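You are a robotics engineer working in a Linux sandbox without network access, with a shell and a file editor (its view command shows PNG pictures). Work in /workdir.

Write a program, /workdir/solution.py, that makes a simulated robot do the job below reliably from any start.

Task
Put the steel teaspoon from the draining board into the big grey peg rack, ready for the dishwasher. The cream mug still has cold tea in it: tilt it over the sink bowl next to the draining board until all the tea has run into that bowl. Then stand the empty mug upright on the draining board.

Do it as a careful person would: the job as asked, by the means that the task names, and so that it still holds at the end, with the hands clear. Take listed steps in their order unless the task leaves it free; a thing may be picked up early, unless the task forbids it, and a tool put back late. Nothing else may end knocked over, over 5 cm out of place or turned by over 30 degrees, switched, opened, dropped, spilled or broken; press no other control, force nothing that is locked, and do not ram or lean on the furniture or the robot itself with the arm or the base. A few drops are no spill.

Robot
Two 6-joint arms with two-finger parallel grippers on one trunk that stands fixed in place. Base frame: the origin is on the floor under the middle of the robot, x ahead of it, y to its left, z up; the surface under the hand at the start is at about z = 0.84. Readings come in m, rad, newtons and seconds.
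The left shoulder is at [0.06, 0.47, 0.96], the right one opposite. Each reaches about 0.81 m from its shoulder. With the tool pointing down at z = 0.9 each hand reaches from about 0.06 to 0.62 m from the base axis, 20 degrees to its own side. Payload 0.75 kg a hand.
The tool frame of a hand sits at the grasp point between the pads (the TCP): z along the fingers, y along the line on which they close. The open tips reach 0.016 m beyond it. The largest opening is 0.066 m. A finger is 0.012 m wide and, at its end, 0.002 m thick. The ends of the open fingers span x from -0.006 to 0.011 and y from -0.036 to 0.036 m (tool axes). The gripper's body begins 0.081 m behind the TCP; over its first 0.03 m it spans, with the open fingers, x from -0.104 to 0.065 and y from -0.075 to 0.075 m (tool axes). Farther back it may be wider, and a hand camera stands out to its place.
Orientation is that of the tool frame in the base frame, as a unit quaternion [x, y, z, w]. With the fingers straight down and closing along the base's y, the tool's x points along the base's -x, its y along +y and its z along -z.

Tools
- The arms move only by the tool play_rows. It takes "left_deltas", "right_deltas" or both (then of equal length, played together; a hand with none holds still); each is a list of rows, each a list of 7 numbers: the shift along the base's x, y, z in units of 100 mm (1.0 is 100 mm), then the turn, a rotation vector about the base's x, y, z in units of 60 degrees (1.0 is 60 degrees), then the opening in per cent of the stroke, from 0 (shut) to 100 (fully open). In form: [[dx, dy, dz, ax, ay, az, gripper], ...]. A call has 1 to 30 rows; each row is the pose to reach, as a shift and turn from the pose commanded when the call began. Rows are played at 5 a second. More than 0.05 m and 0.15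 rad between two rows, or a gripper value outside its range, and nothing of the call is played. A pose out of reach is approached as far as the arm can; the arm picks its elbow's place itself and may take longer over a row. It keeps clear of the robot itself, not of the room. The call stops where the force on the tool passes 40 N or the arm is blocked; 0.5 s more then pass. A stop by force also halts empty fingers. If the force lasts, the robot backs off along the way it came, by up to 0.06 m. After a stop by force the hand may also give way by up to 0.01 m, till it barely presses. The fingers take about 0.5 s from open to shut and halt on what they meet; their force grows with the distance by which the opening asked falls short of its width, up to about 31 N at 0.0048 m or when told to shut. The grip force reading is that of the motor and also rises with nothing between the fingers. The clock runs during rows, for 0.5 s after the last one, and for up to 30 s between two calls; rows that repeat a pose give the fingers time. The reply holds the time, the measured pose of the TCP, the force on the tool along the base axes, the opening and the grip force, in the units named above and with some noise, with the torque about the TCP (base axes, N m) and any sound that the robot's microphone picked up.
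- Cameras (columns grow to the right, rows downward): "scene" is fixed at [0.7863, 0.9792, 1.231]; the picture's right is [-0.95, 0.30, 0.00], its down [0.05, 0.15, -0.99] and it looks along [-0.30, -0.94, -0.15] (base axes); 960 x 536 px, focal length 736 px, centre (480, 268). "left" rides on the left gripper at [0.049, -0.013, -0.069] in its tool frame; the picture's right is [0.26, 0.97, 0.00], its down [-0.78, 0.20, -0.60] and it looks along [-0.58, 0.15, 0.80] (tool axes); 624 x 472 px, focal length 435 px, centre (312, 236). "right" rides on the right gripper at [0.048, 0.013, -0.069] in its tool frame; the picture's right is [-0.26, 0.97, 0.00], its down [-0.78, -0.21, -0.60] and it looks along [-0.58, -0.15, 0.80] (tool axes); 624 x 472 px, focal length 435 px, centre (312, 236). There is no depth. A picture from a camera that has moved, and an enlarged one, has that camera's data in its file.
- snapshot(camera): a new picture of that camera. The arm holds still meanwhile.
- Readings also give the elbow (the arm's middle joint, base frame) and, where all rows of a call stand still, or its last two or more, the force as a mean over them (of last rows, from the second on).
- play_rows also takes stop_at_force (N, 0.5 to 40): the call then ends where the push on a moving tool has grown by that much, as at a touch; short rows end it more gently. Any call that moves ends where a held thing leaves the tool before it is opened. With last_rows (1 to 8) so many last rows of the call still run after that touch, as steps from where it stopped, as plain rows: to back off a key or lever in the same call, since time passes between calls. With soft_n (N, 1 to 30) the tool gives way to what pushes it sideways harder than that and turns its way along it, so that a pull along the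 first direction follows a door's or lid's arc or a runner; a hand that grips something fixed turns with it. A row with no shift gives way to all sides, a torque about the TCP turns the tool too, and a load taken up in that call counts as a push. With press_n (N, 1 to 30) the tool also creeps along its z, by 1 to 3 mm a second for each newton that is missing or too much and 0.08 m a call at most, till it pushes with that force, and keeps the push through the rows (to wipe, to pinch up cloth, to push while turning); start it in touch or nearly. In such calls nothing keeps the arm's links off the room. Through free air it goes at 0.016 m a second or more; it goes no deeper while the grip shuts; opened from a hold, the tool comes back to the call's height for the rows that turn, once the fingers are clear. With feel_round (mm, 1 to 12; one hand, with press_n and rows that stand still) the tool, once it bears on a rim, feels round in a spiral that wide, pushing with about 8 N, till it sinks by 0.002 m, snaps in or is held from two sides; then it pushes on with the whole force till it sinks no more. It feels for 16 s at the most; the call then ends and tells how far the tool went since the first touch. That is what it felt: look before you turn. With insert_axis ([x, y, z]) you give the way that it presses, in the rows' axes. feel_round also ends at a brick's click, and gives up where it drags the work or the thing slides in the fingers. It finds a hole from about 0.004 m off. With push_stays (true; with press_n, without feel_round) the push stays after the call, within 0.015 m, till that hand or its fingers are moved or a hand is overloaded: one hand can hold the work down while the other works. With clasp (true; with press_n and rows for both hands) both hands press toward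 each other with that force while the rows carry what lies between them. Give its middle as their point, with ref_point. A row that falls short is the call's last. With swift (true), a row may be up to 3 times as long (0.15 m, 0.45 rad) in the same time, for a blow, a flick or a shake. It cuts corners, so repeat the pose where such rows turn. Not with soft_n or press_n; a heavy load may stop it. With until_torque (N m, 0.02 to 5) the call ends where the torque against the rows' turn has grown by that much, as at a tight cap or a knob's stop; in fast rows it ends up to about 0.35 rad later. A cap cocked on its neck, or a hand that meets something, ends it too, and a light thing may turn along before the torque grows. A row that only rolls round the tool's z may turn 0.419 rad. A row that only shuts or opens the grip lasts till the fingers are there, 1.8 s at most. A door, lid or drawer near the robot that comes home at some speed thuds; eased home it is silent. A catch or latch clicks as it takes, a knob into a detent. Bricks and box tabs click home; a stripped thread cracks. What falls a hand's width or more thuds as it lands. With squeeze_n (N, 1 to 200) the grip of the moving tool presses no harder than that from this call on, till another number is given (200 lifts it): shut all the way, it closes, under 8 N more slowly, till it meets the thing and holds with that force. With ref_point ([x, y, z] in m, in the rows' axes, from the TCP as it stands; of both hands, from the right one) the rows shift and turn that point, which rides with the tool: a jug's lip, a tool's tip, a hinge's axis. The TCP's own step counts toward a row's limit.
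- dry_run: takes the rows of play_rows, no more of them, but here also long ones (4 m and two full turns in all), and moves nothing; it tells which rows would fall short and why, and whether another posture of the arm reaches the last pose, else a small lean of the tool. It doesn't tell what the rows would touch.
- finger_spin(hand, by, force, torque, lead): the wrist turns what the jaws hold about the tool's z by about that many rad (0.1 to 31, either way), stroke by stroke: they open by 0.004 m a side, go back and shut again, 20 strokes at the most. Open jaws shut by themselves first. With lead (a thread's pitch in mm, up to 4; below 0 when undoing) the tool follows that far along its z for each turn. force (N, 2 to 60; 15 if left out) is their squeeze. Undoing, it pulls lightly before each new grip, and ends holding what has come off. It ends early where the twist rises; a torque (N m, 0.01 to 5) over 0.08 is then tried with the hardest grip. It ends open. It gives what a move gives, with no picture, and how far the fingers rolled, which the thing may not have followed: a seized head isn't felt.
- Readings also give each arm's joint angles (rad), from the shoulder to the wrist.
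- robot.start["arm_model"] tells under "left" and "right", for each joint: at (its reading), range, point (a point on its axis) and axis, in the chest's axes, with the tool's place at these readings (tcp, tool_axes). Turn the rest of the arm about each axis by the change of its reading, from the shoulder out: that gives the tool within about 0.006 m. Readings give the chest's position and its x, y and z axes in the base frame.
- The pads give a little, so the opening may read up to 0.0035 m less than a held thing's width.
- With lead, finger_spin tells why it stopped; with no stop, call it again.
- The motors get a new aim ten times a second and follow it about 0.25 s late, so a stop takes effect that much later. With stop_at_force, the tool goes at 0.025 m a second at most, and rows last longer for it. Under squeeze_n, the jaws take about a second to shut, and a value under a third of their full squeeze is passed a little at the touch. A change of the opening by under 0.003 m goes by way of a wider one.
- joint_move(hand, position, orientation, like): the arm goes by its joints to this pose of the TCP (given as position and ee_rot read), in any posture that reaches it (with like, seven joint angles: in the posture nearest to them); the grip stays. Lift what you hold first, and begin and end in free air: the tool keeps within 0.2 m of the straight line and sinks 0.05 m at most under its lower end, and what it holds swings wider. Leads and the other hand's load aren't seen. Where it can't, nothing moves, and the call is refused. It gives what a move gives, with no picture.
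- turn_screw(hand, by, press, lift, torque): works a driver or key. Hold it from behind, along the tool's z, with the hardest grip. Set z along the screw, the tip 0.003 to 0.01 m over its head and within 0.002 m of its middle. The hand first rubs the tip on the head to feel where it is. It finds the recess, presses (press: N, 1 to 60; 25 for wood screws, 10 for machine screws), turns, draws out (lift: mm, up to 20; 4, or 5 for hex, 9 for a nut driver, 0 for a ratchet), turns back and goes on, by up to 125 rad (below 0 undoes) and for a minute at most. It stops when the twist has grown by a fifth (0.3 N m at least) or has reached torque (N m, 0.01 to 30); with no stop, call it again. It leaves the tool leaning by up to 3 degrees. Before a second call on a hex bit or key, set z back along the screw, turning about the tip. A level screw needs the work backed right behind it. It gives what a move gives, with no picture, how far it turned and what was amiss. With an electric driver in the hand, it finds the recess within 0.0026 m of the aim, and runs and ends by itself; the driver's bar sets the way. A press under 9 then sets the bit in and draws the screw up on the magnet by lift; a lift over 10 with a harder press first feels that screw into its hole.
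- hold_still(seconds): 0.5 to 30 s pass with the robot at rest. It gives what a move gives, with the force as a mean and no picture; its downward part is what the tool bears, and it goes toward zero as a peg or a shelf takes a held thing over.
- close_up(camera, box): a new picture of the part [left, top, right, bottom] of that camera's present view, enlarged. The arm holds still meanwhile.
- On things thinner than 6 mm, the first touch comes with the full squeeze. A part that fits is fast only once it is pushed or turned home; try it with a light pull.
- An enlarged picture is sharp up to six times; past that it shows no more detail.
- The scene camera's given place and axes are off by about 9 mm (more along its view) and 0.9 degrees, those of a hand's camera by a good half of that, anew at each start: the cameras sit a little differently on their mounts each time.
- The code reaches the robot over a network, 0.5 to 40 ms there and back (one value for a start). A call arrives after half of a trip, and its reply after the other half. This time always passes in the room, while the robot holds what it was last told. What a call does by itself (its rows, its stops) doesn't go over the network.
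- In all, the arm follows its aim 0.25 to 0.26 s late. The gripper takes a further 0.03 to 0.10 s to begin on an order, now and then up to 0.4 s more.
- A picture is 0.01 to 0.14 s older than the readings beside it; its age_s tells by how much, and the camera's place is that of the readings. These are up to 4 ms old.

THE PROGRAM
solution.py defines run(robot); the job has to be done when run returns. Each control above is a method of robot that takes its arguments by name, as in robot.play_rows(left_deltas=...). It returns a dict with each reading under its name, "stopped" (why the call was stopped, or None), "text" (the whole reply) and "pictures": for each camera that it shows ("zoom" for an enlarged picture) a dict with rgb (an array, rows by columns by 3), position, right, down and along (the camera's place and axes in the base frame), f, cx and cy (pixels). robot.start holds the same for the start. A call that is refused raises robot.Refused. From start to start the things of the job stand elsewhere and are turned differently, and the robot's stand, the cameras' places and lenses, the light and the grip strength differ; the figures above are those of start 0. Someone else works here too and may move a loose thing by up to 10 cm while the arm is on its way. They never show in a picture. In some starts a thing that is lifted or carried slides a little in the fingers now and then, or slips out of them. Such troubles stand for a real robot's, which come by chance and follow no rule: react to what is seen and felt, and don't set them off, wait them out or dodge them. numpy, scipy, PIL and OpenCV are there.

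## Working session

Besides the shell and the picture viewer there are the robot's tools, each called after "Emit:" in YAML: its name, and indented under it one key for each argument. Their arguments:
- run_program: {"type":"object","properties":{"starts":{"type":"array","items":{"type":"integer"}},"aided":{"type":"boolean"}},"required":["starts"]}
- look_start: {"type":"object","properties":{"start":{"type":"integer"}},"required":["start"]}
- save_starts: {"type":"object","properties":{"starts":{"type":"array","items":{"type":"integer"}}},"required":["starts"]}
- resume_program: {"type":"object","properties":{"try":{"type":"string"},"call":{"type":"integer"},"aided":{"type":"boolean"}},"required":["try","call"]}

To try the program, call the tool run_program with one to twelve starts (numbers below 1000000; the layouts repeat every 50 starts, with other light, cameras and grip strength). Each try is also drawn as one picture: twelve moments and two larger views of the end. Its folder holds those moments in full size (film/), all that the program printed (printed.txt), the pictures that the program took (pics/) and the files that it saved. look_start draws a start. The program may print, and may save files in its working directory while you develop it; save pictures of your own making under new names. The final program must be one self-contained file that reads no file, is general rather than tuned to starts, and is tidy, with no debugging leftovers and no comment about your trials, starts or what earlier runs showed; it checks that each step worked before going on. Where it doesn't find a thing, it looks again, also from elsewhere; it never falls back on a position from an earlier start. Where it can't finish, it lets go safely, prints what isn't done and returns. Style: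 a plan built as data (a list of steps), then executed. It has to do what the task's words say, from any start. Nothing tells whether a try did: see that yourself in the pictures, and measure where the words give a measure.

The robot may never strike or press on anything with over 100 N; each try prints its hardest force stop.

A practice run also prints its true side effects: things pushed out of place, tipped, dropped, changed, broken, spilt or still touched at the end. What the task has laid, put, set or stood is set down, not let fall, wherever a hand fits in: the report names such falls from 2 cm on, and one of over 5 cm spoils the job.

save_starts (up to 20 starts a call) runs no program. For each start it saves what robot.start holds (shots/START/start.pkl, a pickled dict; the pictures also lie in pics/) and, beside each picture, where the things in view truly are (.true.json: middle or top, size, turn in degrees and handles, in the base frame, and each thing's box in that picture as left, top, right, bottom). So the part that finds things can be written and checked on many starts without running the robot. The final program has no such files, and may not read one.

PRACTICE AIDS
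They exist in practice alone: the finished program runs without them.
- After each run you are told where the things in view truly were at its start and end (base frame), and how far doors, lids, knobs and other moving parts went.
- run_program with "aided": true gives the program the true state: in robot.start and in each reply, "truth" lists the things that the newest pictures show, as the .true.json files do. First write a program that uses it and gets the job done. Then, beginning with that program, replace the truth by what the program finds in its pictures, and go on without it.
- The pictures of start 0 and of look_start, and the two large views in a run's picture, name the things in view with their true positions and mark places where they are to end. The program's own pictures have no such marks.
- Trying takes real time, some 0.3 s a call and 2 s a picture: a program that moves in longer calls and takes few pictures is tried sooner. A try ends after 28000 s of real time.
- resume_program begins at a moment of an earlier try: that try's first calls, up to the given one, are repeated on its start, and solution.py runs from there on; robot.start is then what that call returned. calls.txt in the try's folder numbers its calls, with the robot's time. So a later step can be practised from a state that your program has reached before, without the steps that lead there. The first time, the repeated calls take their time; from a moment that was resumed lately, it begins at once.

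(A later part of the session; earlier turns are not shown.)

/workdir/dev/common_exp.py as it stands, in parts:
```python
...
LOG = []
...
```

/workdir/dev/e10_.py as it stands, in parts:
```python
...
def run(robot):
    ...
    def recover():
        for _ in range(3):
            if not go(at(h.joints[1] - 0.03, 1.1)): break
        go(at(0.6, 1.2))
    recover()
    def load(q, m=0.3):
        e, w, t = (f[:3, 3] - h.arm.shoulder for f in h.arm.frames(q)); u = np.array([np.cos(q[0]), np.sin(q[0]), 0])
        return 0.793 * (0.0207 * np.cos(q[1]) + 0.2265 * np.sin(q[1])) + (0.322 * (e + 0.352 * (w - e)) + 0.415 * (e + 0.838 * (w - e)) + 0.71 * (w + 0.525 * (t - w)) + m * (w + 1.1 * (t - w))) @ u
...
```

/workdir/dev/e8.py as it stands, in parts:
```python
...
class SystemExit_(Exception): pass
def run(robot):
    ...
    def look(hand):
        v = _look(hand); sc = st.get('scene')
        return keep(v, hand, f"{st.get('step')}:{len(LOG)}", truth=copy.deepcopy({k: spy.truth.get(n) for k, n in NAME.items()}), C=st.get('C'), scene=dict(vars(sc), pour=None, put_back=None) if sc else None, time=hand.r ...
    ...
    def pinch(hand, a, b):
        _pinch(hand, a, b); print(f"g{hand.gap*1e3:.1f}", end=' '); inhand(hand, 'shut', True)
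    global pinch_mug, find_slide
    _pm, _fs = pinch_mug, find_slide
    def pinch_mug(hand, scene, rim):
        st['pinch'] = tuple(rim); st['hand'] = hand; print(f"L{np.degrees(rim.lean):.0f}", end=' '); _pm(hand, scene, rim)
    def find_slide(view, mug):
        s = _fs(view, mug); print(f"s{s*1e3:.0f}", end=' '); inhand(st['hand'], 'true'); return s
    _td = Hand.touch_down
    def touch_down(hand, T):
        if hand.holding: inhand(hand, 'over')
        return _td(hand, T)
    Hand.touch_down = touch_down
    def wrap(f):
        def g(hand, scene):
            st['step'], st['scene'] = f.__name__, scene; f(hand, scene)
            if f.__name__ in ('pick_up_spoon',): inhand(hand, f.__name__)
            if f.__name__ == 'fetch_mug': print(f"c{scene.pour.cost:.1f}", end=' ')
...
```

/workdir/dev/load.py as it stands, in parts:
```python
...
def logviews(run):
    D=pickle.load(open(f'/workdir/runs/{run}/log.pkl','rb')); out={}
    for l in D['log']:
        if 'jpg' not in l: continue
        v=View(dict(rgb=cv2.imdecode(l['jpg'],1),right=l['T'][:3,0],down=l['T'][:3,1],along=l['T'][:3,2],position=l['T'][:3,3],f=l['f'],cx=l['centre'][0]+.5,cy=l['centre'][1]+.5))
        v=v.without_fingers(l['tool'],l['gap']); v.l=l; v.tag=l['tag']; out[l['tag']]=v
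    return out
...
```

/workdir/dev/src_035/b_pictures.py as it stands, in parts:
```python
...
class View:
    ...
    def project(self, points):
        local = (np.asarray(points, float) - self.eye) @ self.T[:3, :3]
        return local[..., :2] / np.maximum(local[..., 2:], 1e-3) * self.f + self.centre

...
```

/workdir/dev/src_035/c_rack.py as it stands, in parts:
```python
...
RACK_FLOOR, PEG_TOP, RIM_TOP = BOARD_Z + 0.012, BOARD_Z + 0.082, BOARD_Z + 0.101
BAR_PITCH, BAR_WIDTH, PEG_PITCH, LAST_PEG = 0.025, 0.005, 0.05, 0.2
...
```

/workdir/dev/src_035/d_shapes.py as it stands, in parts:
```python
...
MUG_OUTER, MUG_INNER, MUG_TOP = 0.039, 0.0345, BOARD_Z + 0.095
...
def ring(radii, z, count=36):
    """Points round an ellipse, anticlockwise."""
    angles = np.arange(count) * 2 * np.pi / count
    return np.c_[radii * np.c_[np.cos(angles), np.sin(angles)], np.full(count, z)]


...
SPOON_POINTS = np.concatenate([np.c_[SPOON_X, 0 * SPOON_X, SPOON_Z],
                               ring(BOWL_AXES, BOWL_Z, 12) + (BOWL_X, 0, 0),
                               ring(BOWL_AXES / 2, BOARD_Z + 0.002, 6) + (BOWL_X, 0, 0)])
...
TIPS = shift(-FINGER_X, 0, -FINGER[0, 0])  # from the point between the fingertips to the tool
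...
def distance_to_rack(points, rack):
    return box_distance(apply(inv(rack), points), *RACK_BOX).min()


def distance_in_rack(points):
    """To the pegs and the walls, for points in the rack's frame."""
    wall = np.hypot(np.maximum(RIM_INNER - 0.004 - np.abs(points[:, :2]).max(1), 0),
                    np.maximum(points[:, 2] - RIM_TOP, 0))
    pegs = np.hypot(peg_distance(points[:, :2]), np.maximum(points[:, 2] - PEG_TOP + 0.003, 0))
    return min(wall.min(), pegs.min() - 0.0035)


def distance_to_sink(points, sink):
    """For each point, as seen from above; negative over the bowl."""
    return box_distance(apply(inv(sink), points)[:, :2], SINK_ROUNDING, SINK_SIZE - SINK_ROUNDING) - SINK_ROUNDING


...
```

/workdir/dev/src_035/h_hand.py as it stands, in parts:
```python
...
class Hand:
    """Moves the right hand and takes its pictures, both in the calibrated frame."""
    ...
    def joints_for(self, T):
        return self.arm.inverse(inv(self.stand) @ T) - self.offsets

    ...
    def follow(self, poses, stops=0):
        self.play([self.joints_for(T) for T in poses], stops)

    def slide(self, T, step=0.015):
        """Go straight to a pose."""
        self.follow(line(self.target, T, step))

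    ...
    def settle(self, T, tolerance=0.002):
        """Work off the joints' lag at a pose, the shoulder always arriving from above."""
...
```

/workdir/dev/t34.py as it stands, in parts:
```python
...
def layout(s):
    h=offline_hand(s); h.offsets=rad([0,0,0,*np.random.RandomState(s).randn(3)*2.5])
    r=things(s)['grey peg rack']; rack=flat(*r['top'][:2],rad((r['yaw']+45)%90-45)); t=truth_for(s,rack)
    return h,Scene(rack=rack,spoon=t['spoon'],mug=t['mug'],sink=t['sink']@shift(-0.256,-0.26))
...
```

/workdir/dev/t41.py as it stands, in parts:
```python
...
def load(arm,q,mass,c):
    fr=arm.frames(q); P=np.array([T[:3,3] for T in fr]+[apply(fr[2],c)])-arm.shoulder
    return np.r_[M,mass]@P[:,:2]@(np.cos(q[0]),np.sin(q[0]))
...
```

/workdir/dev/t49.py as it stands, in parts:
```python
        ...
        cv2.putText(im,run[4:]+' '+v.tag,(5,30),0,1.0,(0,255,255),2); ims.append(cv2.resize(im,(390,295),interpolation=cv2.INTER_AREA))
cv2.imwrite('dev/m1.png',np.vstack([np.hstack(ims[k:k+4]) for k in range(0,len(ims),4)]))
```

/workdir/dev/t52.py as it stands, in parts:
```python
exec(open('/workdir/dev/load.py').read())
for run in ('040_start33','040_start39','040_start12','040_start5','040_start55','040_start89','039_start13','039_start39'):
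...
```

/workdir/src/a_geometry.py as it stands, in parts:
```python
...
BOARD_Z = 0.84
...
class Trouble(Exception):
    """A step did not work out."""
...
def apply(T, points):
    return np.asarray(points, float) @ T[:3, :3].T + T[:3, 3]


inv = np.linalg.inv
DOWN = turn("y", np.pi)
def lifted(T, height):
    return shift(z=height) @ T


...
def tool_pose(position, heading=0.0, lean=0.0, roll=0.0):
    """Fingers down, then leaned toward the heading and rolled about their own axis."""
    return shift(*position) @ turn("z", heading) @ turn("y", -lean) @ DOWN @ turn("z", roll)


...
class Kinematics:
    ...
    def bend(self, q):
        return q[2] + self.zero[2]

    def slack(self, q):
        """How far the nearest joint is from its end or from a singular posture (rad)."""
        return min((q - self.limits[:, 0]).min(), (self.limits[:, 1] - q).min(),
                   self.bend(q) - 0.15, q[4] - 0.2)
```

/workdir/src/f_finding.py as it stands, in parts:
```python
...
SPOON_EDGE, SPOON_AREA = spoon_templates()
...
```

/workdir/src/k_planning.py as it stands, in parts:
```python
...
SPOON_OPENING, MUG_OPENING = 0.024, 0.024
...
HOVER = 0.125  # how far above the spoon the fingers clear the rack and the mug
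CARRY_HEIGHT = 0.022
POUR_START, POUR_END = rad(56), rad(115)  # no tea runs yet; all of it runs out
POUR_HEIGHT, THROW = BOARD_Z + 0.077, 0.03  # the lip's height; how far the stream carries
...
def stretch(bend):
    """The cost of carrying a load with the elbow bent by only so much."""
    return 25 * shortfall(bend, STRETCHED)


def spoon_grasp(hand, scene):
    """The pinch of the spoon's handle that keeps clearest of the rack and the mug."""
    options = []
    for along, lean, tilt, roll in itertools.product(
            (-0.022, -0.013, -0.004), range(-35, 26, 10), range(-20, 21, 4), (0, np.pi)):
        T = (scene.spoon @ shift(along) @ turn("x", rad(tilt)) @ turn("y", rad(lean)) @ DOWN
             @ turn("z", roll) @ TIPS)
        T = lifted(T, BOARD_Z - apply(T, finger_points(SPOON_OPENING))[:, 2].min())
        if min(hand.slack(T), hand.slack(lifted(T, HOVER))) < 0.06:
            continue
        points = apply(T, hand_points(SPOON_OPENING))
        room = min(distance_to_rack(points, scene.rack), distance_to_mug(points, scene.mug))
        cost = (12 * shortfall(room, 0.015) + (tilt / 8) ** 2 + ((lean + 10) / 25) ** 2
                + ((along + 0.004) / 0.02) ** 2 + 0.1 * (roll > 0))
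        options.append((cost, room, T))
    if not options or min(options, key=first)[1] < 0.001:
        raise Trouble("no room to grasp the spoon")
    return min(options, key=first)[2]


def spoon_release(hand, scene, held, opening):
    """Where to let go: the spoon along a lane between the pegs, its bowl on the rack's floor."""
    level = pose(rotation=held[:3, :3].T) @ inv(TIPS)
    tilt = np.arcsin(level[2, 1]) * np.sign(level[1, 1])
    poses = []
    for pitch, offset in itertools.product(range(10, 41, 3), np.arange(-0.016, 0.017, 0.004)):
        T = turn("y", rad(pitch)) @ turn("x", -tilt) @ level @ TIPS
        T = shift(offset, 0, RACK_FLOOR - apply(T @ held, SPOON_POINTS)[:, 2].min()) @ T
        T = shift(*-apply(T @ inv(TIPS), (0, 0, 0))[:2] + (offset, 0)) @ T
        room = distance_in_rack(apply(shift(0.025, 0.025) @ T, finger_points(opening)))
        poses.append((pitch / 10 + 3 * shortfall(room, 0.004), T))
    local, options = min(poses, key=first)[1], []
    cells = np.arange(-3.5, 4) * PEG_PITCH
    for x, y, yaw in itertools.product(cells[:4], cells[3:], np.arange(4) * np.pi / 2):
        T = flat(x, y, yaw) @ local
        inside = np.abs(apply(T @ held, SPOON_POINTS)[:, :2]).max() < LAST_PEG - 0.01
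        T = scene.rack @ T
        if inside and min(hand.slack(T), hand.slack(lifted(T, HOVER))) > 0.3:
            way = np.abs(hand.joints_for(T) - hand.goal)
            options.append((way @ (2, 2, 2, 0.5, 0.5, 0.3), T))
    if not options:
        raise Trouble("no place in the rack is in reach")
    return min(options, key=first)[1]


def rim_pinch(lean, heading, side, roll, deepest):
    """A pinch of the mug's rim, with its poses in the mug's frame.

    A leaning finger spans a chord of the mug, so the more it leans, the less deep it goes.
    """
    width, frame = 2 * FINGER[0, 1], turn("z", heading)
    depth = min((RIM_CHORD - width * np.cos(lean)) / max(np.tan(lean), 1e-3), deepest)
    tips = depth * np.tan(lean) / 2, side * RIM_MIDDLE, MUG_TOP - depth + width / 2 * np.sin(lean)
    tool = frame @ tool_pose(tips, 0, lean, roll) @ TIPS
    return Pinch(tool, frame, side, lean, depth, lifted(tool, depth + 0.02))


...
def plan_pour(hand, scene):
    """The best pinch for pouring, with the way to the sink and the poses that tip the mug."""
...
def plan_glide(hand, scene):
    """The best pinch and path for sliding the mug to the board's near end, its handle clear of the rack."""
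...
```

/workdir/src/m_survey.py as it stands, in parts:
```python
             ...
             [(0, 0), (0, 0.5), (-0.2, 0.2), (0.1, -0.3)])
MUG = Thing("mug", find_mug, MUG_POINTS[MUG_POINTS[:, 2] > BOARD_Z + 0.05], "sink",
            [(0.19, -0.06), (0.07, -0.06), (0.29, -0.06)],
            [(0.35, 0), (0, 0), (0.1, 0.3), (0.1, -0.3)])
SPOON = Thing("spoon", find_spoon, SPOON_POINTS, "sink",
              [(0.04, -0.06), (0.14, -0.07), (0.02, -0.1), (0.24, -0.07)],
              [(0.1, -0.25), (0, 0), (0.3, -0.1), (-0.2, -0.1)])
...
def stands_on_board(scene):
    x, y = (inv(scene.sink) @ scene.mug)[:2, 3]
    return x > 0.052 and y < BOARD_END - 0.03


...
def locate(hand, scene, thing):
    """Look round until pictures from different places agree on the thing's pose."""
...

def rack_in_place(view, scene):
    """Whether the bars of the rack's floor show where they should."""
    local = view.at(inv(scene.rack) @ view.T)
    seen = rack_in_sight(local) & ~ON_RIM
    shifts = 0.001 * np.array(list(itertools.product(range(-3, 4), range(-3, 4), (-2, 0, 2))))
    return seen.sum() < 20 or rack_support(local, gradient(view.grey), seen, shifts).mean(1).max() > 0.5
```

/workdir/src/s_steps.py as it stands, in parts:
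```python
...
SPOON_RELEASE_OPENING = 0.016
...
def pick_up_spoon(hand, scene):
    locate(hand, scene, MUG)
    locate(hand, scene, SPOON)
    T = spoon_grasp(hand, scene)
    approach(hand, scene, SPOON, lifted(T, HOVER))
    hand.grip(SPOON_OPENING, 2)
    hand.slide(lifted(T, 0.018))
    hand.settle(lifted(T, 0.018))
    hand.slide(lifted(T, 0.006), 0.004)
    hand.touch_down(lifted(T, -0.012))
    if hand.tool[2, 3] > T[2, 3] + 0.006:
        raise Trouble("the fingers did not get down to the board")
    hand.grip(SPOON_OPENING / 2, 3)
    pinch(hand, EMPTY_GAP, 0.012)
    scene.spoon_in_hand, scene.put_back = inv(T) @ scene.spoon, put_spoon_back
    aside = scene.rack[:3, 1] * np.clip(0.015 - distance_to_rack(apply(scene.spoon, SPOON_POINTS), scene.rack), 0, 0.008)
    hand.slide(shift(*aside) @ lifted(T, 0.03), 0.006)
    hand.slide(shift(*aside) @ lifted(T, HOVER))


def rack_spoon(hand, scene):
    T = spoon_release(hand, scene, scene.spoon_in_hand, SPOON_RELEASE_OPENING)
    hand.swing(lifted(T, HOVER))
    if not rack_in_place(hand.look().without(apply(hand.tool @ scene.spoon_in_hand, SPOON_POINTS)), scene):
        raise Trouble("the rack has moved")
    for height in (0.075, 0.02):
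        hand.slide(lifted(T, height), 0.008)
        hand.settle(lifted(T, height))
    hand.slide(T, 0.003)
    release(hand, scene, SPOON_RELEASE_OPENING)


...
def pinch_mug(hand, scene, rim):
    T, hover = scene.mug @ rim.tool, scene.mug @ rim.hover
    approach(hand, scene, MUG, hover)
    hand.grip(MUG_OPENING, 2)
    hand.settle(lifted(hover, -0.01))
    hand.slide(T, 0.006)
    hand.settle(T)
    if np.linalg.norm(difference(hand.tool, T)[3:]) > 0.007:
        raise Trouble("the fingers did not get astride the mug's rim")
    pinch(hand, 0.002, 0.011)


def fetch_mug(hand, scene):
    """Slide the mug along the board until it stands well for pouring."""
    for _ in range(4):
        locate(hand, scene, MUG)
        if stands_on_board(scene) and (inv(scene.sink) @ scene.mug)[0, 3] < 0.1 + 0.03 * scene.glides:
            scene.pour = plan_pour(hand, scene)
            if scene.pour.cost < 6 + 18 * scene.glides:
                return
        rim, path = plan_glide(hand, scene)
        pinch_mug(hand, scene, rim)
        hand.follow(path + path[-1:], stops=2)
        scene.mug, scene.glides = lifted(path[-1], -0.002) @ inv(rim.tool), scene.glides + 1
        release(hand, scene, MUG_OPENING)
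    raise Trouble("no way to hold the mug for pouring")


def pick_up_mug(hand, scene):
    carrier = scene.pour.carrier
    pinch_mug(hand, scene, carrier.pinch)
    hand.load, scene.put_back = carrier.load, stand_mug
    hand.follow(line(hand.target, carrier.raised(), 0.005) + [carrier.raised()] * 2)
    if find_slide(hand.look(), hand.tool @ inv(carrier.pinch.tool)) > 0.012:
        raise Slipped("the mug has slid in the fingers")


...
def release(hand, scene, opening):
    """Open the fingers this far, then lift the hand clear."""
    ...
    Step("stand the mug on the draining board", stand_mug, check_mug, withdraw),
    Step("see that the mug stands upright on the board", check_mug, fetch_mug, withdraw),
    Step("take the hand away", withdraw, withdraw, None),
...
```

```bash
cd /workdir; cat runs/035_start30/printed.txt; cat runs/035_start16/printed.txt; ls runs/035_start30 runs/035_start30/film | head -30; sed -n 28,75p runs/035_start30/calls.txt | cut -c1-170
```

```text
g5.3 [stop pick_up_spoon b0.38  the held thing left the tool;] Could not pick up the spoon: stopped in row 7 (right hand): the held thing left the tool
Could not pick up the spoon: the fingers are empty
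<spoon -3,0,2 n2> g5.3 L35 g6.9 c3.8 L25 g5.3 [stop pour_tea b0.76  the held thing left the tool;] Could not pour the tea into the sink: stopped in row 22 (right hand): the held thing left the tool
Could not get the mug within easy reach: the mug is not to be seen
Could not get the mug within easy reach: the mug is not to be seen
Could not get the mug within easy reach: the mug is not to be seen
Could not get the mug within easy reach: the mug is not to be seen
Could not get the mug within easy reach: the mug is not to be seen
t553 Not done: get the mug within easy reach; pick up the mug; pour the tea into the sink; stand the mug on the draining board; see that the mug stands upright on the board
Could not pick up the spoon: the fingers are empty
g5.1 L45 g5.4 c5.5 L25 g5.1 (over slid -9,1,4 t14 g3.7) t351 Done.
runs/035_start30:
calls.txt
film
film.png
log.pkl
pics
printed.txt
solution.py

runs/035_start30/film:
00_0s.png
01_27s.png
02_68s.png
03_91s.png
04_120s.png
05_156s.png
06_199s.png
07_249s.png
08_292s.png
09_345s.png
10_480s.png
11_553s.png
28 57.8 s snapshot
29 60.2 s play_rows
30 60.2 s snapshot
31 62.2 s play_rows
32 62.2 s snapshot
33 67.9 s play_rows
34 67.9 s snapshot
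35 69.5 s play_rows
36 70.6 s play_rows
37 72.7 s play_rows
38 74.2 s play_rows
39 75.8 s play_rows
40 77.1 s play_rows
41 77.8 s play_rows
42 78.5 s play_rows
43 79.2 s play_rows
44 80.0 s play_rows
45 80.7 s play_rows
46 82.0 s play_rows
47 83.9 s play_rows
48 83.9 s snapshot
49 85.9 s play_rows
50 88.2 s play_rows
51 88.9 s joint_move
52 90.6 s play_rows
53 92.0 s play_rows
54 92.9 s play_rows
55 96.9 s play_rows
56 96.9 s snapshot
57 100.1 s play_rows
58 100.1 s snapshot
59 101.4 s play_rows
60 101.5 s snapshot
61 104.3 s play_rows
62 104.3 s snapshot
63 106.6 s play_rows
64 106.6 s snapshot
65 113.2 s play_rows
66 113.2 s snapshot
67 114.8 s play_rows
68 115.9 s play_rows
69 118.0 s play_rows
70 119.6 s play_rows
71 121.1 s play_rows
72 122.4 s play_rows
73 123.1 s play_rows
74 123.9 s play_rows
75 124.6 s play_rows
```

```bash
cd /workdir; sed -n 26,60p runs/035_start16/calls.txt | tr '\n' ';'; cat > dev/e16.py <<'EOF'
def run(robot):
    r = robot.snapshot(camera='scene'); tr = r['truth']; tr = tr['things'] if isinstance(tr, dict) else tr
    print(robot.start.get('right_position'), robot.start.get('right_finger_gap'), [(t['centre'], t['yaw'], t['tilt']) for t in tr if t['name'] == 'teaspoon'])
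EOF
cp dev/e16.py solution.py
```

```text
26 53.2 s play_rows;27 58.8 s play_rows;28 58.8 s snapshot;29 60.8 s play_rows;30 60.8 s snapshot;31 64.0 s play_rows;32 64.0 s snapshot;33 66.0 s play_rows;34 66.0 s snapshot;35 73.6 s play_rows;36 76.5 s play_rows;37 76.5 s snapshot;38 78.2 s play_rows;39 79.3 s play_rows;40 81.4 s play_rows;41 82.9 s play_rows;42 84.4 s play_rows;43 86.0 s play_rows;44 87.5 s play_rows;45 89.0 s play_rows;46 90.1 s play_rows;47 90.8 s play_rows;48 91.5 s play_rows;49 92.2 s play_rows;50 92.9 s play_rows;51 94.3 s play_rows;52 96.2 s play_rows;53 97.9 s play_rows;54 102.2 s play_rows;55 103.6 s play_rows;56 106.8 s play_rows;57 106.8 s snapshot;58 113.5 s play_rows;59 118.6 s play_rows;60 118.6 s snapshot;
```

Emit:
resume_program:
  try: "035_start16"
  call: 45
  aided: true

```text
start 16: the program ran to its end; ended at 89 s after 1 calls; force stops 0; side effects: none; picture: runs/044_start16/film.png
truly, at the start (base frame, m): teaspoon middle [0.446, -0.004, 0.846], turned -176.0 degrees; grey peg rack top [0.684, -0.366, 0.852], turned -90.0 degrees; tea-stained mug middle [0.62, -0.053, 0.887], turned -13.0 degrees; right sink bowl middle [0.654, 0.289, 0.69], turned -90.0 degrees; draining board top [0.64, -0.3, 0.84], turned -90.0 degrees
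truly, at the end (base frame, m): teaspoon middle [0.444, -0.068, 0.846], turned -167.0 degrees; tea-stained mug middle [0.62, -0.053, 0.887], turned -13.0 degrees; right sink bowl middle [0.654, 0.289, 0.69], turned -90.0 degrees; grey peg rack middle [0.684, -0.366, 0.891], turned -90.0 degrees
[0.4367, -0.002, 0.8742] 0.0238 [([0.444, -0.068, 0.846], -167.0, 11)]
```

Emit:
resume_program:
  try: "035_start16"
  call: 39
  aided: true

```text
start 16: the program ran to its end; ended at 79 s after 1 calls; force stops 0; side effects: none; picture: runs/045_start16/film.png
truly, at the start (base frame, m): teaspoon middle [0.446, -0.004, 0.846], turned -176.0 degrees; grey peg rack top [0.684, -0.366, 0.852], turned -90.0 degrees; tea-stained mug middle [0.62, -0.053, 0.887], turned -13.0 degrees; right sink bowl middle [0.654, 0.289, 0.69], turned -90.0 degrees; draining board top [0.64, -0.3, 0.84], turned -90.0 degrees
truly, at the end (base frame, m): teaspoon middle [0.446, -0.004, 0.846], turned -176.0 degrees; tea-stained mug middle [0.62, -0.053, 0.887], turned -13.0 degrees; right sink bowl middle [0.654, 0.289, 0.69], turned -90.0 degrees; grey peg rack middle [0.684, -0.366, 0.891], turned -90.0 degrees
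[0.4385, -0.0049, 0.9785] 0.0238 [([0.446, -0.004, 0.846], -176.0, 1)]
```

Emit:
resume_program:
  try: "035_start16"
  call: 40
  aided: true

```text
start 16: the program ran to its end; ended at 81 s after 1 calls; force stops 0; side effects: none; picture: runs/046_start16/film.png
truly, at the start (base frame, m): teaspoon middle [0.446, -0.004, 0.846], turned -176.0 degrees; grey peg rack top [0.684, -0.366, 0.852], turned -90.0 degrees; tea-stained mug middle [0.62, -0.053, 0.887], turned -13.0 degrees; right sink bowl middle [0.654, 0.289, 0.69], turned -90.0 degrees; draining board top [0.64, -0.3, 0.84], turned -90.0 degrees
truly, at the end (base frame, m): teaspoon middle [0.444, -0.068, 0.846], turned -167.0 degrees; tea-stained mug middle [0.62, -0.053, 0.887], turned -13.0 degrees; right sink bowl middle [0.654, 0.289, 0.69], turned -90.0 degrees; grey peg rack middle [0.684, -0.366, 0.891], turned -90.0 degrees
[0.4367, -0.005, 0.8761] 0.0238 [([0.444, -0.068, 0.846], -167.0, 11)]
```

```bash
cd /workdir; cp -r src dev/src_042; python3 - <<'EOF'
import re
def sub(f, a, b):
    s = open(f).read(); assert s.count(a) == 1, (f, a, s.count(a)); open(f, 'w').write(s.replace(a, b))
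k = 'src/k_planning.py'; s = open(k).read()
old = s[s.index('def spoon_release'):s.index('def rim_pinch')]
sub(k, old, '''def spoon_release(hand, scene):
    """Where to let go: the fingers upright between four pegs, the spoon along a lane and as low as can be."""
    held, options = scene.spoon_in_hand, []
    hanging = -apply(DOWN @ TIPS @ held, SPOON_POINTS)[:, 2].min()
    cells = np.arange(-3.5, 4) * PEG_PITCH
    for x, y, yaw in itertools.product(cells[:4], cells[3:], np.arange(4) * np.pi / 2):
        T = tool_pose((x, y, RACK_FLOOR + max(hanging, FINGERS_IN_RACK)), yaw) @ TIPS
        inside = np.abs(apply(T @ held, SPOON_POINTS)[:, :2]).max() < LAST_PEG - 0.01
        T = scene.rack @ T
        if inside and min(hand.slack(T), hand.slack(lifted(T, HOVER))) > 0.3:
            way = np.abs(hand.joints_for(T) - hand.goal)
            options.append((way @ (2, 2, 2, 0.5, 0.5, 0.3) + stretch(hand.bend(lifted(T, HOVER))), T))
    if not options:
        raise Trouble("no place in the rack is in reach")
    return min(options, key=first)[1]


''')
sub(k, 'CARRY_HEIGHT = 0.022\n', 'FINGERS_IN_RACK = 0.018  # how near to its floor the pegs let the fingertips come\nCARRY_HEIGHT = 0.022\n')
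sub(k, '''+ ((lean + 10) / 25) ** 2
                + ((along + 0.004) / 0.02) ** 2 + 0.1 * (roll > 0))''', '''+ ((lean + 10) / 25) ** 2
                + ((along + 0.004) / 0.02) ** 2 + 0.1 * (roll > 0) + stretch(hand.bend(lifted(T, HOVER))) / 5)''')
d = 'src/d_shapes.py'; s = open(d).read()
sub(d, s[s.index('def distance_in_rack'):s.index('def distance_to_sink')], '')
t = 'src/s_steps.py'; s = open(t).read()
sub(t, 'spoon_release(hand, scene, scene.spoon_in_hand, SPOON_RELEASE_OPENING)', 'spoon_release(hand, scene)')
sub(t, 'for height in (0.075, 0.02):', 'for height in (0.068, 0.015):')
sub(t, s[s.index('def fetch_mug'):s.index('def pick_up_mug')], '''def glide_mug(hand, scene):
    """Slide the mug to the board's near end, where the arm is strongest."""
    rim, path = plan_glide(hand, scene)
    pinch_mug(hand, scene, rim)
    hand.follow(path + path[-1:], stops=2)
    scene.mug, scene.glides = lifted(path[-1], -0.002) @ inv(rim.tool), scene.glides + 1
    release(hand, scene, MUG_OPENING)


def fetch_mug(hand, scene):
    for _ in range(4):
        locate(hand, scene, MUG)
        if stands_on_board(scene) and (inv(scene.sink) @ scene.mug)[0, 3] < 0.1 + 0.03 * scene.glides:
            scene.pour = plan_pour(hand, scene)
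            if scene.pour.cost < 6 + 18 * scene.glides:
                return
        glide_mug(hand, scene)
    raise Trouble("no way to hold the mug for pouring")


''')
sub(t, '''    locate(hand, scene, MUG)
    if not stands_on_board(scene):
        raise Trouble("the mug does not stand wholly on the draining board")''', '''    for _ in range(3):
        locate(hand, scene, MUG)
        if stands_on_board(scene):
            return
        glide_mug(hand, scene)
    raise Trouble("the mug does not stand wholly on the draining board")''')
sub(t, 'check_mug, fetch_mug, withdraw)', 'check_mug, check_mug, withdraw)')
EOF
grep -n "PEGS\|swung\|peg_distance" src/*.py
cat > dev/t53.py <<'EOF'
exec(open('/workdir/dev/t34.py').read().split("if __name__")[0])
for s in map(int,sys.argv[1:]):
    h,sc=layout(s); T=spoon_grasp(h,sc); held=sc.spoon_in_hand=inv(T)@sc.spoon; h.goal=h.joints_for(lifted(T,HOVER)); R=spoon_release(h,sc)
    z=inv(sc.spoon)@T; sp=R@held; d=np.degrees; loc=inv(sc.rack)@R; P=apply(inv(sc.sink)@sc.spoon,SPOON_POINTS)
    print(s,f"lean {d(np.arcsin(z[0,2])):.0f} tilt {d(np.arcsin(z[1,2])):.0f} al {apply(z@inv(TIPS),(0,0,0))[0]*1e3:.0f} b{h.bend(T):.2f}/{h.bend(lifted(T,HOVER)):.2f} | tip {(apply(R@inv(TIPS),(0,0,0))[2]-RACK_FLOOR)*1e3:.0f} fall {(apply(sp,(0.008,0,BOARD_Z+.007))[2]-RACK_FLOOR-.007)*1e3:.0f} at {loc[:2,3].round(2)} b{h.bend(lifted(R,HOVER)):.2f} | x {P[:,0].min()*1e3:.0f}..{P[:,0].max()*1e3:.0f} y {P[:,1].min()*1e3:.0f}..{P[:,1].max()*1e3:.0f} rack {distance_to_rack(apply(sc.spoon,SPOON_POINTS),sc.rack)*1e3:.0f}")
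EOF
python3 dev/t53.py $(seq 0 39)
```

```text
src/a_geometry.py:85:def swung(T, pivot, angle):
src/c_rack.py:31:def peg_distance(xy):
src/c_rack.py:44:                   & (peg_distance(foot + slope * heights).min(0) > 0.0065))
src/d_shapes.py:36:PEGS = np.array([np.r_[ring(0.003, RACK_FLOOR, 4), ring(0.003, PEG_TOP, 4)] + PEG_PITCH * np.array([x, y, 0])
src/k_planning.py:177:            poses.append(swung(T, self.arm.shoulder, self.arm.bearing(self.lip(start)) - self.arm.bearing(self.lip(T))))
0 lean 15 tilt -4 al -4 b1.24/1.01 | tip 18 fall 12 at [-0.12  0.18] b0.81 | x -29..108 y -66..-37 rack 79
1 lean 5 tilt -0 al -4 b1.30/1.06 | tip 18 fall 16 at [-0.07  0.18] b0.86 | x -13..36 y -120..11 rack 25
2 lean 15 tilt 0 al -4 b1.12/0.87 | tip 18 fall 13 at [-0.03  0.12] b0.77 | x 7..65 y -125..2 rack 20
3 lean 25 tilt -0 al -22 b1.35/1.14 | tip 34 fall 19 at [-0.18  0.07] b0.89 | x -30..107 y -124..-95 rack 21
4 lean -5 tilt 4 al -4 b0.81/0.43 | tip 18 fall 18 at [-0.18  0.13] b0.84 | x -25..58 y -114..1 rack 31
5 lean 5 tilt 12 al -4 b1.46/1.24 | tip 18 fall 13 at [-0.07  0.18] b1.08 | x 7..36 y -157..-20 rack 5
6 lean 5 tilt -0 al -4 b1.35/1.12 | tip 18 fall 16 at [-0.12  0.18] b0.96 | x 35..75 y -123..11 rack 22
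7 lean 25 tilt 4 al -4 b0.88/0.58 | tip 28 fall 19 at [-0.12  0.12] b0.75 | x -18..113 y -59..-8 rack 86
8 lean 15 tilt 0 al -4 b1.10/0.85 | tip 18 fall 13 at [-0.03  0.12] b0.91 | x 7..36 y -138..-1 rack 6
9 lean -5 tilt 12 al -4 b1.32/1.09 | tip 18 fall 16 at [-0.12  0.13] b1.04 | x 35..64 y -138..-1 rack 6
10 lean 5 tilt 0 al -4 b1.03/0.75 | tip 18 fall 16 at [-0.07  0.13] b0.82 | x 22..51 y -138..-1 rack 6
11 lean 5 tilt -0 al -4 b1.32/1.09 | tip 18 fall 16 at [-0.12  0.18] b0.77 | x -11..36 y -126..6 rack 47
12 lean 15 tilt -4 al -4 b1.61/1.40 | tip 18 fall 12 at [-0.12  0.18] b1.17 | x -29..106 y -67..-29 rack 87
13 lean 5 tilt -0 al -4 b1.37/1.14 | tip 18 fall 16 at [-0.07  0.18] b1.05 | x -13..66 y -116..1 rack 31
14 lean 5 tilt -0 al -4 b1.07/0.80 | tip 18 fall 16 at [-0.12  0.18] b0.70 | x -14..39 y -121..9 rack 35
15 lean 5 tilt 0 al -4 b1.12/0.87 | tip 18 fall 16 at [-0.12  0.18] b0.90 | x 19..66 y -124..8 rack 35
16 lean -25 tilt -4 al -4 b0.93/0.66 | tip 29 fall 31 at [-0.18  0.13] b0.70 | x -21..116 y -51..-22 rack 100
17 lean -5 tilt 12 al -4 b1.24/1.01 | tip 18 fall 16 at [-0.07  0.08] b0.96 | x -28..108 y -89..-59 rack 56
18 lean -5 tilt -0 al -4 b1.16/0.91 | tip 18 fall 18 at [-0.12  0.18] b0.91 | x 37..77 y -125..9 rack 20
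19 lean 5 tilt -0 al -4 b1.22/0.98 | tip 18 fall 16 at [-0.08  0.18] b0.81 | x -27..88 y -82..-1 rack 63
20 lean 15 tilt 0 al -4 b1.07/0.81 | tip 18 fall 13 at [-0.07  0.12] b0.85 | x 35..64 y -138..-1 rack 7
21 lean 5 tilt 0 al -4 b0.96/0.66 | tip 18 fall 16 at [-0.08  0.13] b0.69 | x 39..68 y -138..-1 rack 6
22 lean 25 tilt -0 al -13 b0.98/0.73 | tip 31 fall 19 at [-0.12  0.12] b0.83 | x 0..133 y -90..-45 rack 55
23 lean 5 tilt 8 al -4 b1.01/0.72 | tip 18 fall 14 at [-0.08  0.12] b0.87 | x 42..71 y -138..-1 rack 6
24 lean -5 tilt 4 al -13 b0.94/0.63 | tip 18 fall 18 at [-0.08  0.13] b0.69 | x 8..37 y -123..14 rack 6
25 lean -5 tilt -8 al -4 b0.99/0.70 | tip 18 fall 17 at [-0.07  0.18] b0.75 | x 32..61 y -127..11 rack 18
26 lean 15 tilt 0 al -4 b1.02/0.75 | tip 18 fall 13 at [-0.07  0.18] b0.80 | x 8..37 y -156..-19 rack 7
27 lean 5 tilt 0 al -4 b1.01/0.73 | tip 18 fall 16 at [-0.08  0.13] b0.78 | x 26..55 y -138..-1 rack 6
28 lean 15 tilt 4 al -4 b1.10/0.85 | tip 18 fall 12 at [-0.08  0.12] b0.81 | x 16..45 y -128..8 rack 16
29 lean -5 tilt 4 al -13 b0.83/0.46 | tip 18 fall 18 at [-0.12  0.13] b0.78 | x 54..82 y -138..-1 rack 6
30 lean 15 tilt -8 al -4 b0.97/0.69 | tip 18 fall 11 at [-0.13  0.18] b0.70 | x -27..98 y -64..1 rack 78
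31 lean 15 tilt 8 al -4 b1.01/0.73 | tip 18 fall 11 at [-0.07  0.08] b0.80 | x -24..107 y -110..-59 rack 45
32 lean -25 tilt 4 al -4 b1.59/1.40 | tip 29 fall 31 at [-0.12  0.13] b1.13 | x -28..109 y -108..-79 rack 43
33 lean 15 tilt 0 al -4 b1.15/0.90 | tip 18 fall 13 at [-0.03  0.12] b0.94 | x 7..36 y -148..-10 rack 6
34 lean 15 tilt 12 al -4 b0.95/0.67 | tip 18 fall 11 at [-0.07  0.07] b0.79 | x 43..72 y -138..-1 rack 6
35 lean -15 tilt 4 al -13 b0.92/0.62 | tip 18 fall 21 at [-0.18  0.13] b0.79 | x -6..70 y -121..-2 rack 32
36 lean 5 tilt 0 al -4 b1.05/0.78 | tip 18 fall 16 at [-0.08  0.13] b0.85 | x 17..46 y -138..-1 rack 6
37 lean 5 tilt 8 al -13 b1.20/0.95 | tip 18 fall 14 at [-0.07  0.12] b0.84 | x 52..81 y -124..13 rack 21
38 lean 5 tilt 12 al -4 b1.14/0.89 | tip 18 fall 13 at [-0.08  0.08] b0.81 | x 39..68 y -138..-1 rack 6
39 lean 5 tilt 8 al -13 b1.26/1.03 | tip 18 fall 14 at [-0.03  0.12] b0.78 | x 27..56 y -138..-1 rack 6
```

```bash
cd /workdir; python3 - <<'EOF'
def sub(f, a, b):
    s = open(f).read(); assert s.count(a) == 1, (f, a, s.count(a)); open(f, 'w').write(s.replace(a, b))
d = 'src/d_shapes.py'; s = open(d).read()
sub(d, s[s.index('PEGS = '):s.index('MUG_POINTS')], '')
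t = 'src/s_steps.py'
sub(t, '''    hand.settle(lifted(T, 0.018))
''', '''    hand.settle(lifted(T, 0.018))
    confirm(hand, scene, SPOON)
''')
sub(t, '''    hand.settle(lifted(hover, -0.01))
''', '''    hand.settle(lifted(hover, -0.01))
    confirm(hand, scene, MUG)
    hand.slide(lifted(hover, -0.026), 0.006)
    confirm(hand, scene, MUG)
''')
sub('src/m_survey.py', 'def rack_in_place', '''def confirm(hand, scene, thing):
    hand.look()


def rack_in_place''')
sub('dev/e8.py', "    _td = Hand.touch_down\n", """    global confirm
    _cf = confirm
    def confirm(hand, scene, thing):
        n = len(LOG)
        try: _cf(hand, scene, thing)
        finally:
            for l in LOG[n:]: l['confirm'] = thing.name
    _td = Hand.touch_down
""")
EOF
dev/build.sh e8
```

```text
(no output)
```

Emit:
run_program:
  starts: [16,32,1,5,8,11,19,24,29,37]
  aided: true

```text
start 16: the program ran to its end; ended at 359 s after 213 calls; force stops 1, the hardest at 40 N; side effects: none; picture: runs/047_start16/film.png
truly, at the start (base frame, m): teaspoon middle [0.446, -0.004, 0.846], turned -176.0 degrees; grey peg rack top [0.684, -0.366, 0.852], turned -90.0 degrees; tea-stained mug middle [0.62, -0.053, 0.887], turned -13.0 degrees; right sink bowl middle [0.654, 0.289, 0.69], turned -90.0 degrees; draining board top [0.64, -0.3, 0.84], turned -90.0 degrees
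truly, at the end (base frame, m): teaspoon middle [0.559, -0.389, 0.86], turned 91.0 degrees; grey peg rack top [0.685, -0.366, 0.852], turned -90.0 degrees; tea-stained mug middle [0.492, -0.044, 0.887], turned 1.0 degrees; right sink bowl middle [0.654, 0.289, 0.69], turned -90.0 degrees; draining board top [0.64, -0.3, 0.84], turned -90.0 degrees
Could not pick up the spoon: the fingers are empty
g5.1 L40 g6.8 c15.8 L25 g6.1 s7 s9 [stop stand_mug b0.63  the force on the tool passed ] (over slid -3,-0,4 t8 g4.4) L15 g4.8 t359 Done.

start 32: the program ran to its end; ended at 215 s after 133 calls; force stops 0; side effects: none; picture: runs/047_start32/film.png
truly, at the start (base frame, m): teaspoon middle [0.339, -0.118, 0.846], turned 176.0 degrees; grey peg rack top [0.584, -0.416, 0.852], turned -90.0 degrees; tea-stained mug middle [0.504, -0.059, 0.887], turned -8.0 degrees; right sink bowl middle [0.554, 0.239, 0.69], turned -90.0 degrees; draining board top [0.54, -0.35, 0.84], turned -90.0 degrees; grey peg rack middle [0.584, -0.416, 0.891], turned -90.0 degrees
truly, at the end (base frame, m): teaspoon middle [0.456, -0.29, 0.86], turned 90.0 degrees; grey peg rack top [0.584, -0.416, 0.852], turned -90.0 degrees; tea-stained mug middle [0.396, -0.101, 0.887], turned -4.0 degrees; right sink bowl middle [0.554, 0.239, 0.69], turned -90.0 degrees; draining board top [0.54, -0.35, 0.84], turned -90.0 degrees
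g5.1 L10 g5.4 c2.7 L0 g5.4 s1 s-1 t215 Done.

start 1: the program ran to its end; ended at 233 s after 133 calls; force stops 0; side effects: none; picture: runs/047_start1/film.png
truly, at the start (base frame, m): teaspoon middle [0.355, -0.076, 0.845], turned 73.0 degrees; grey peg rack top [0.566, -0.416, 0.852], turned -90.0 degrees; tea-stained mug middle [0.58, -0.079, 0.887], turned -39.0 degrees; right sink bowl middle [0.604, 0.239, 0.69], turned -90.0 degrees; draining board top [0.59, -0.35, 0.84], turned -90.0 degrees; grey peg rack middle [0.566, -0.416, 0.891], turned -90.0 degrees
truly, at the end (base frame, m): teaspoon middle [0.493, -0.238, 0.86], turned 3.0 degrees; grey peg rack top [0.566, -0.416, 0.852], turned -90.0 degrees; tea-stained mug middle [0.445, -0.096, 0.887], turned -25.0 degrees; right sink bowl middle [0.604, 0.239, 0.69], turned -90.0 degrees; draining board top [0.59, -0.35, 0.84], turned -90.0 degrees; grey peg rack middle [0.566, -0.416, 0.891], turned -90.0 degrees
g5.2 L30 g5.6 c4.0 L10 g5.6 s5 s5 t233 Done.

start 5: the program ran to its end; ended at 192 s after 115 calls; force stops 0; side effects: teaspoon was let fall 2 cm into its place; picture: runs/047_start5/film.png
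truly, at the start (base frame, m): teaspoon middle [0.32, -0.109, 0.847], turned -90.0 degrees; grey peg rack top [0.534, -0.433, 0.852], turned -90.0 degrees; tea-stained mug middle [0.417, -0.083, 0.887], turned 18.0 degrees; right sink bowl middle [0.554, 0.239, 0.69], turned -90.0 degrees; draining board top [0.54, -0.35, 0.84], turned -90.0 degrees; grey peg rack middle [0.534, -0.433, 0.891], turned -90.0 degrees
truly, at the end (base frame, m): teaspoon middle [0.459, -0.258, 0.86], turned -180.0 degrees; grey peg rack top [0.537, -0.432, 0.852], turned -90.0 degrees; tea-stained mug middle [0.421, -0.078, 0.887], turned 26.0 degrees; right sink bowl middle [0.554, 0.239, 0.69], turned -90.0 degrees; draining board top [0.54, -0.35, 0.84], turned -90.0 degrees; grey peg rack middle [0.537, -0.432, 0.891], turned -90.0 degrees
g5.4 c2.9 L5 g4.8 s5 s6 t192 Done.

start 8: the program ran to its end; ended at 233 s after 143 calls; force stops 0; side effects: none; picture: runs/047_start8/film.png
truly, at the start (base frame, m): teaspoon middle [0.32, -0.09, 0.846], turned -90.0 degrees; grey peg rack top [0.534, -0.416, 0.852], turned -90.0 degrees; tea-stained mug middle [0.527, -0.074, 0.887], turned 48.0 degrees; right sink bowl middle [0.554, 0.239, 0.69], turned -90.0 degrees; draining board top [0.54, -0.35, 0.84], turned -90.0 degrees; grey peg rack middle [0.534, -0.416, 0.891], turned -90.0 degrees
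truly, at the end (base frame, m): teaspoon middle [0.509, -0.239, 0.86], turned 1.0 degrees; grey peg rack top [0.534, -0.416, 0.852], turned -90.0 degrees; tea-stained mug middle [0.387, -0.087, 0.887], turned 36.0 degrees; right sink bowl middle [0.554, 0.239, 0.69], turned -90.0 degrees; draining board top [0.54, -0.35, 0.84], turned -90.0 degrees; grey peg rack middle [0.534, -0.416, 0.891], turned -90.0 degrees
g5.4 L10 g4.5 c2.7 L0 g4.5 s3 s6 (true slid -2,-3,9 t114 g3.6) (over slid -2,-1,9 t3 g3.6) t233 Done.

start 11: the program ran to its end; ended at 274 s after 169 calls; force stops 0; side effects: none; picture: runs/047_start11/film.png
truly, at the start (base frame, m): teaspoon middle [0.355, -0.082, 0.846], turned 74.0 degrees; grey peg rack top [0.629, -0.416, 0.852], turned -90.0 degrees; tea-stained mug middle [0.507, -0.107, 0.887], turned -172.0 degrees; right sink bowl middle [0.603, 0.239, 0.69], turned -90.0 degrees; draining board top [0.59, -0.35, 0.84], turned -90.0 degrees; grey peg rack middle [0.629, -0.416, 0.891], turned -90.0 degrees
truly, at the end (base frame, m): teaspoon middle [0.508, -0.24, 0.86], turned -1.0 degrees; grey peg rack top [0.63, -0.416, 0.852], turned -90.0 degrees; tea-stained mug middle [0.418, -0.098, 0.887], turned -162.0 degrees; right sink bowl middle [0.603, 0.239, 0.69], turned -90.0 degrees; draining board top [0.59, -0.35, 0.84], turned -90.0 degrees
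Could not pick up the spoon: the fingers are empty
g4.8 L15 g5.1 c5.0 L10 g6.1 s8 s8 (true slid -3,-6,5 t113 g4.8) (over slid -3,-3,3 t6 g4.8) t274 Done.

start 19: the program ran to its end; ended at 218 s after 134 calls; force stops 0; side effects: none; picture: runs/047_start19/film.png
truly, at the start (base frame, m): teaspoon middle [0.33, -0.065, 0.846], turned 146.0 degrees; grey peg rack top [0.58, -0.416, 0.852], turned -90.0 degrees; tea-stained mug middle [0.56, -0.101, 0.887], turned -14.0 degrees; right sink bowl middle [0.554, 0.239, 0.69], turned -90.0 degrees; draining board top [0.54, -0.35, 0.84], turned -90.0 degrees; grey peg rack middle [0.58, -0.416, 0.891], turned -90.0 degrees
truly, at the end (base frame, m): teaspoon middle [0.502, -0.239, 0.86], turned -180.0 degrees; grey peg rack top [0.578, -0.419, 0.852], turned -90.0 degrees; tea-stained mug middle [0.382, -0.098, 0.887], turned 0.0 degrees; right sink bowl middle [0.554, 0.239, 0.69], turned -90.0 degrees
g5.3 L20 g5.9 c2.8 L0 g5.0 s5 s4 t218 Done.

start 24: the program ran to its end; ended at 506 s after 286 calls; force stops 0; side effects: none; picture: runs/047_start24/film.png
truly, at the start (base frame, m): teaspoon middle [0.37, -0.025, 0.846], turned -90.0 degrees; grey peg rack top [0.584, -0.351, 0.852], turned -90.0 degrees; tea-stained mug middle [0.477, -0.018, 0.887], turned -172.0 degrees; right sink bowl middle [0.604, 0.289, 0.69], turned -90.0 degrees; draining board top [0.59, -0.3, 0.84], turned -90.0 degrees
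truly, at the end (base frame, m): teaspoon middle [0.37, -0.025, 0.846], turned -90.0 degrees; grey peg rack top [0.584, -0.351, 0.852], turned -90.0 degrees; tea-stained mug middle [0.415, -0.038, 0.887], turned -165.0 degrees; right sink bowl middle [0.604, 0.289, 0.69], turned -90.0 degrees; draining board top [0.59, -0.3, 0.84], turned -90.0 degrees; grey peg rack middle [0.584, -0.351, 0.891], turned -90.0 degrees
Could not pick up the spoon: the fingers shut to 17.9 mm
Could not pick up the spoon: the fingers shut to 18.6 mm
Could not pick up the spoon: the fingers shut to 16.0 mm
Could not pick up the spoon: the fingers shut to 17.5 mm
Could not pick up the spoon: the fingers shut to 16.7 mm
Could not pick up the spoon: the fingers shut to 18.6 mm
L25 g6.1 c10.6 L20 g4.9 s4 s5 t506 Not done: pick up the spoon; lay the spoon in the rack; see that the spoon is in the rack

start 29: the program ran to its end; ended at 245 s after 142 calls; force stops 0; side effects: none; picture: runs/047_start29/film.png
truly, at the start (base frame, m): teaspoon middle [0.416, -0.04, 0.846], turned -90.0 degrees; grey peg rack top [0.63, -0.366, 0.852], turned -90.0 degrees; tea-stained mug middle [0.576, -0.02, 0.887], turned -171.0 degrees; right sink bowl middle [0.604, 0.289, 0.69], turned -90.0 degrees; draining board top [0.59, -0.3, 0.84], turned -90.0 degrees
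truly, at the end (base frame, m): teaspoon middle [0.509, -0.247, 0.86], turned -90.0 degrees; grey peg rack top [0.632, -0.364, 0.852], turned -90.0 degrees; tea-stained mug middle [0.414, -0.027, 0.887], turned 136.0 degrees; right sink bowl middle [0.604, 0.289, 0.69], turned -90.0 degrees; draining board top [0.59, -0.3, 0.84], turned -90.0 degrees
g6.1 L45 g7.0 c11.8 L20 g6.7 s4 s29 (true slid 10,-7,35 t113 g4.9) (over slid 8,-3,37 t5 g4.7) t245 Done.

start 37: the program ran to its end; ended at 238 s after 146 calls; force stops 0; side effects: teaspoon was let fall 2 cm into its place; picture: runs/047_start37/film.png
truly, at the start (base frame, m): teaspoon middle [0.412, -0.126, 0.846], turned -88.0 degrees; grey peg rack top [0.611, -0.466, 0.852], turned -90.0 degrees; tea-stained mug middle [0.498, -0.133, 0.887], turned -91.0 degrees; right sink bowl middle [0.603, 0.189, 0.69], turned -90.0 degrees; draining board top [0.59, -0.4, 0.84], turned -90.0 degrees; grey peg rack middle [0.611, -0.466, 0.891], turned -90.0 degrees
truly, at the end (base frame, m): teaspoon middle [0.537, -0.353, 0.86], turned -91.0 degrees; grey peg rack top [0.611, -0.466, 0.852], turned -90.0 degrees; tea-stained mug middle [0.411, -0.147, 0.887], turned 170.0 degrees; right sink bowl middle [0.603, 0.189, 0.69], turned -90.0 degrees; draining board top [0.59, -0.4, 0.84], turned -90.0 degrees
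g5.7 L10 g4.3 c2.4 L0 g5.4 s-4 s-6 t238 Done.
```

```bash
cd /workdir; cat > dev/t54.py <<'EOF'
exec(open('dev/load.py').read())
ims=[]
for run in sys.argv[2:]:
  for k,v in logviews(run).items():
    if v.l.get('confirm')==sys.argv[1]:
        im=(v.rgb[...,::-1]*(0.7+0.3*v.free[...,None])).astype(np.uint8).copy(); sc=v.l['scene']
        P=apply(sc['spoon'],SPOON_EDGE[0][::3]) if sys.argv[1]=='spoon' else apply(sc['mug'],np.r_[ring(MUG_OUTER,MUG_TOP),ring(MUG_INNER,MUG_TOP)])
        for u in v.project(P): cv2.circle(im,tuple(np.clip(u,-9999,9999).astype(int).tolist()),2,(0,0,255),-1)
        cv2.putText(im,f"{run[9:]} {k[-8:]}",(5,30),0,1.0,(0,255,255),2); ims.append(cv2.resize(im,(390,295),interpolation=cv2.INTER_AREA))
ims=ims[:16]
while len(ims)%4: ims.append(ims[0]*0)
cv2.imwrite('dev/m1.png',np.vstack([np.hstack(ims[k:k+4]) for k in range(0,len(ims),4)]))
EOF
python3 dev/t54.py spoon 047_start{16,11,32,1,5,8,19,29,37,24}
```

```text
(no output)
```

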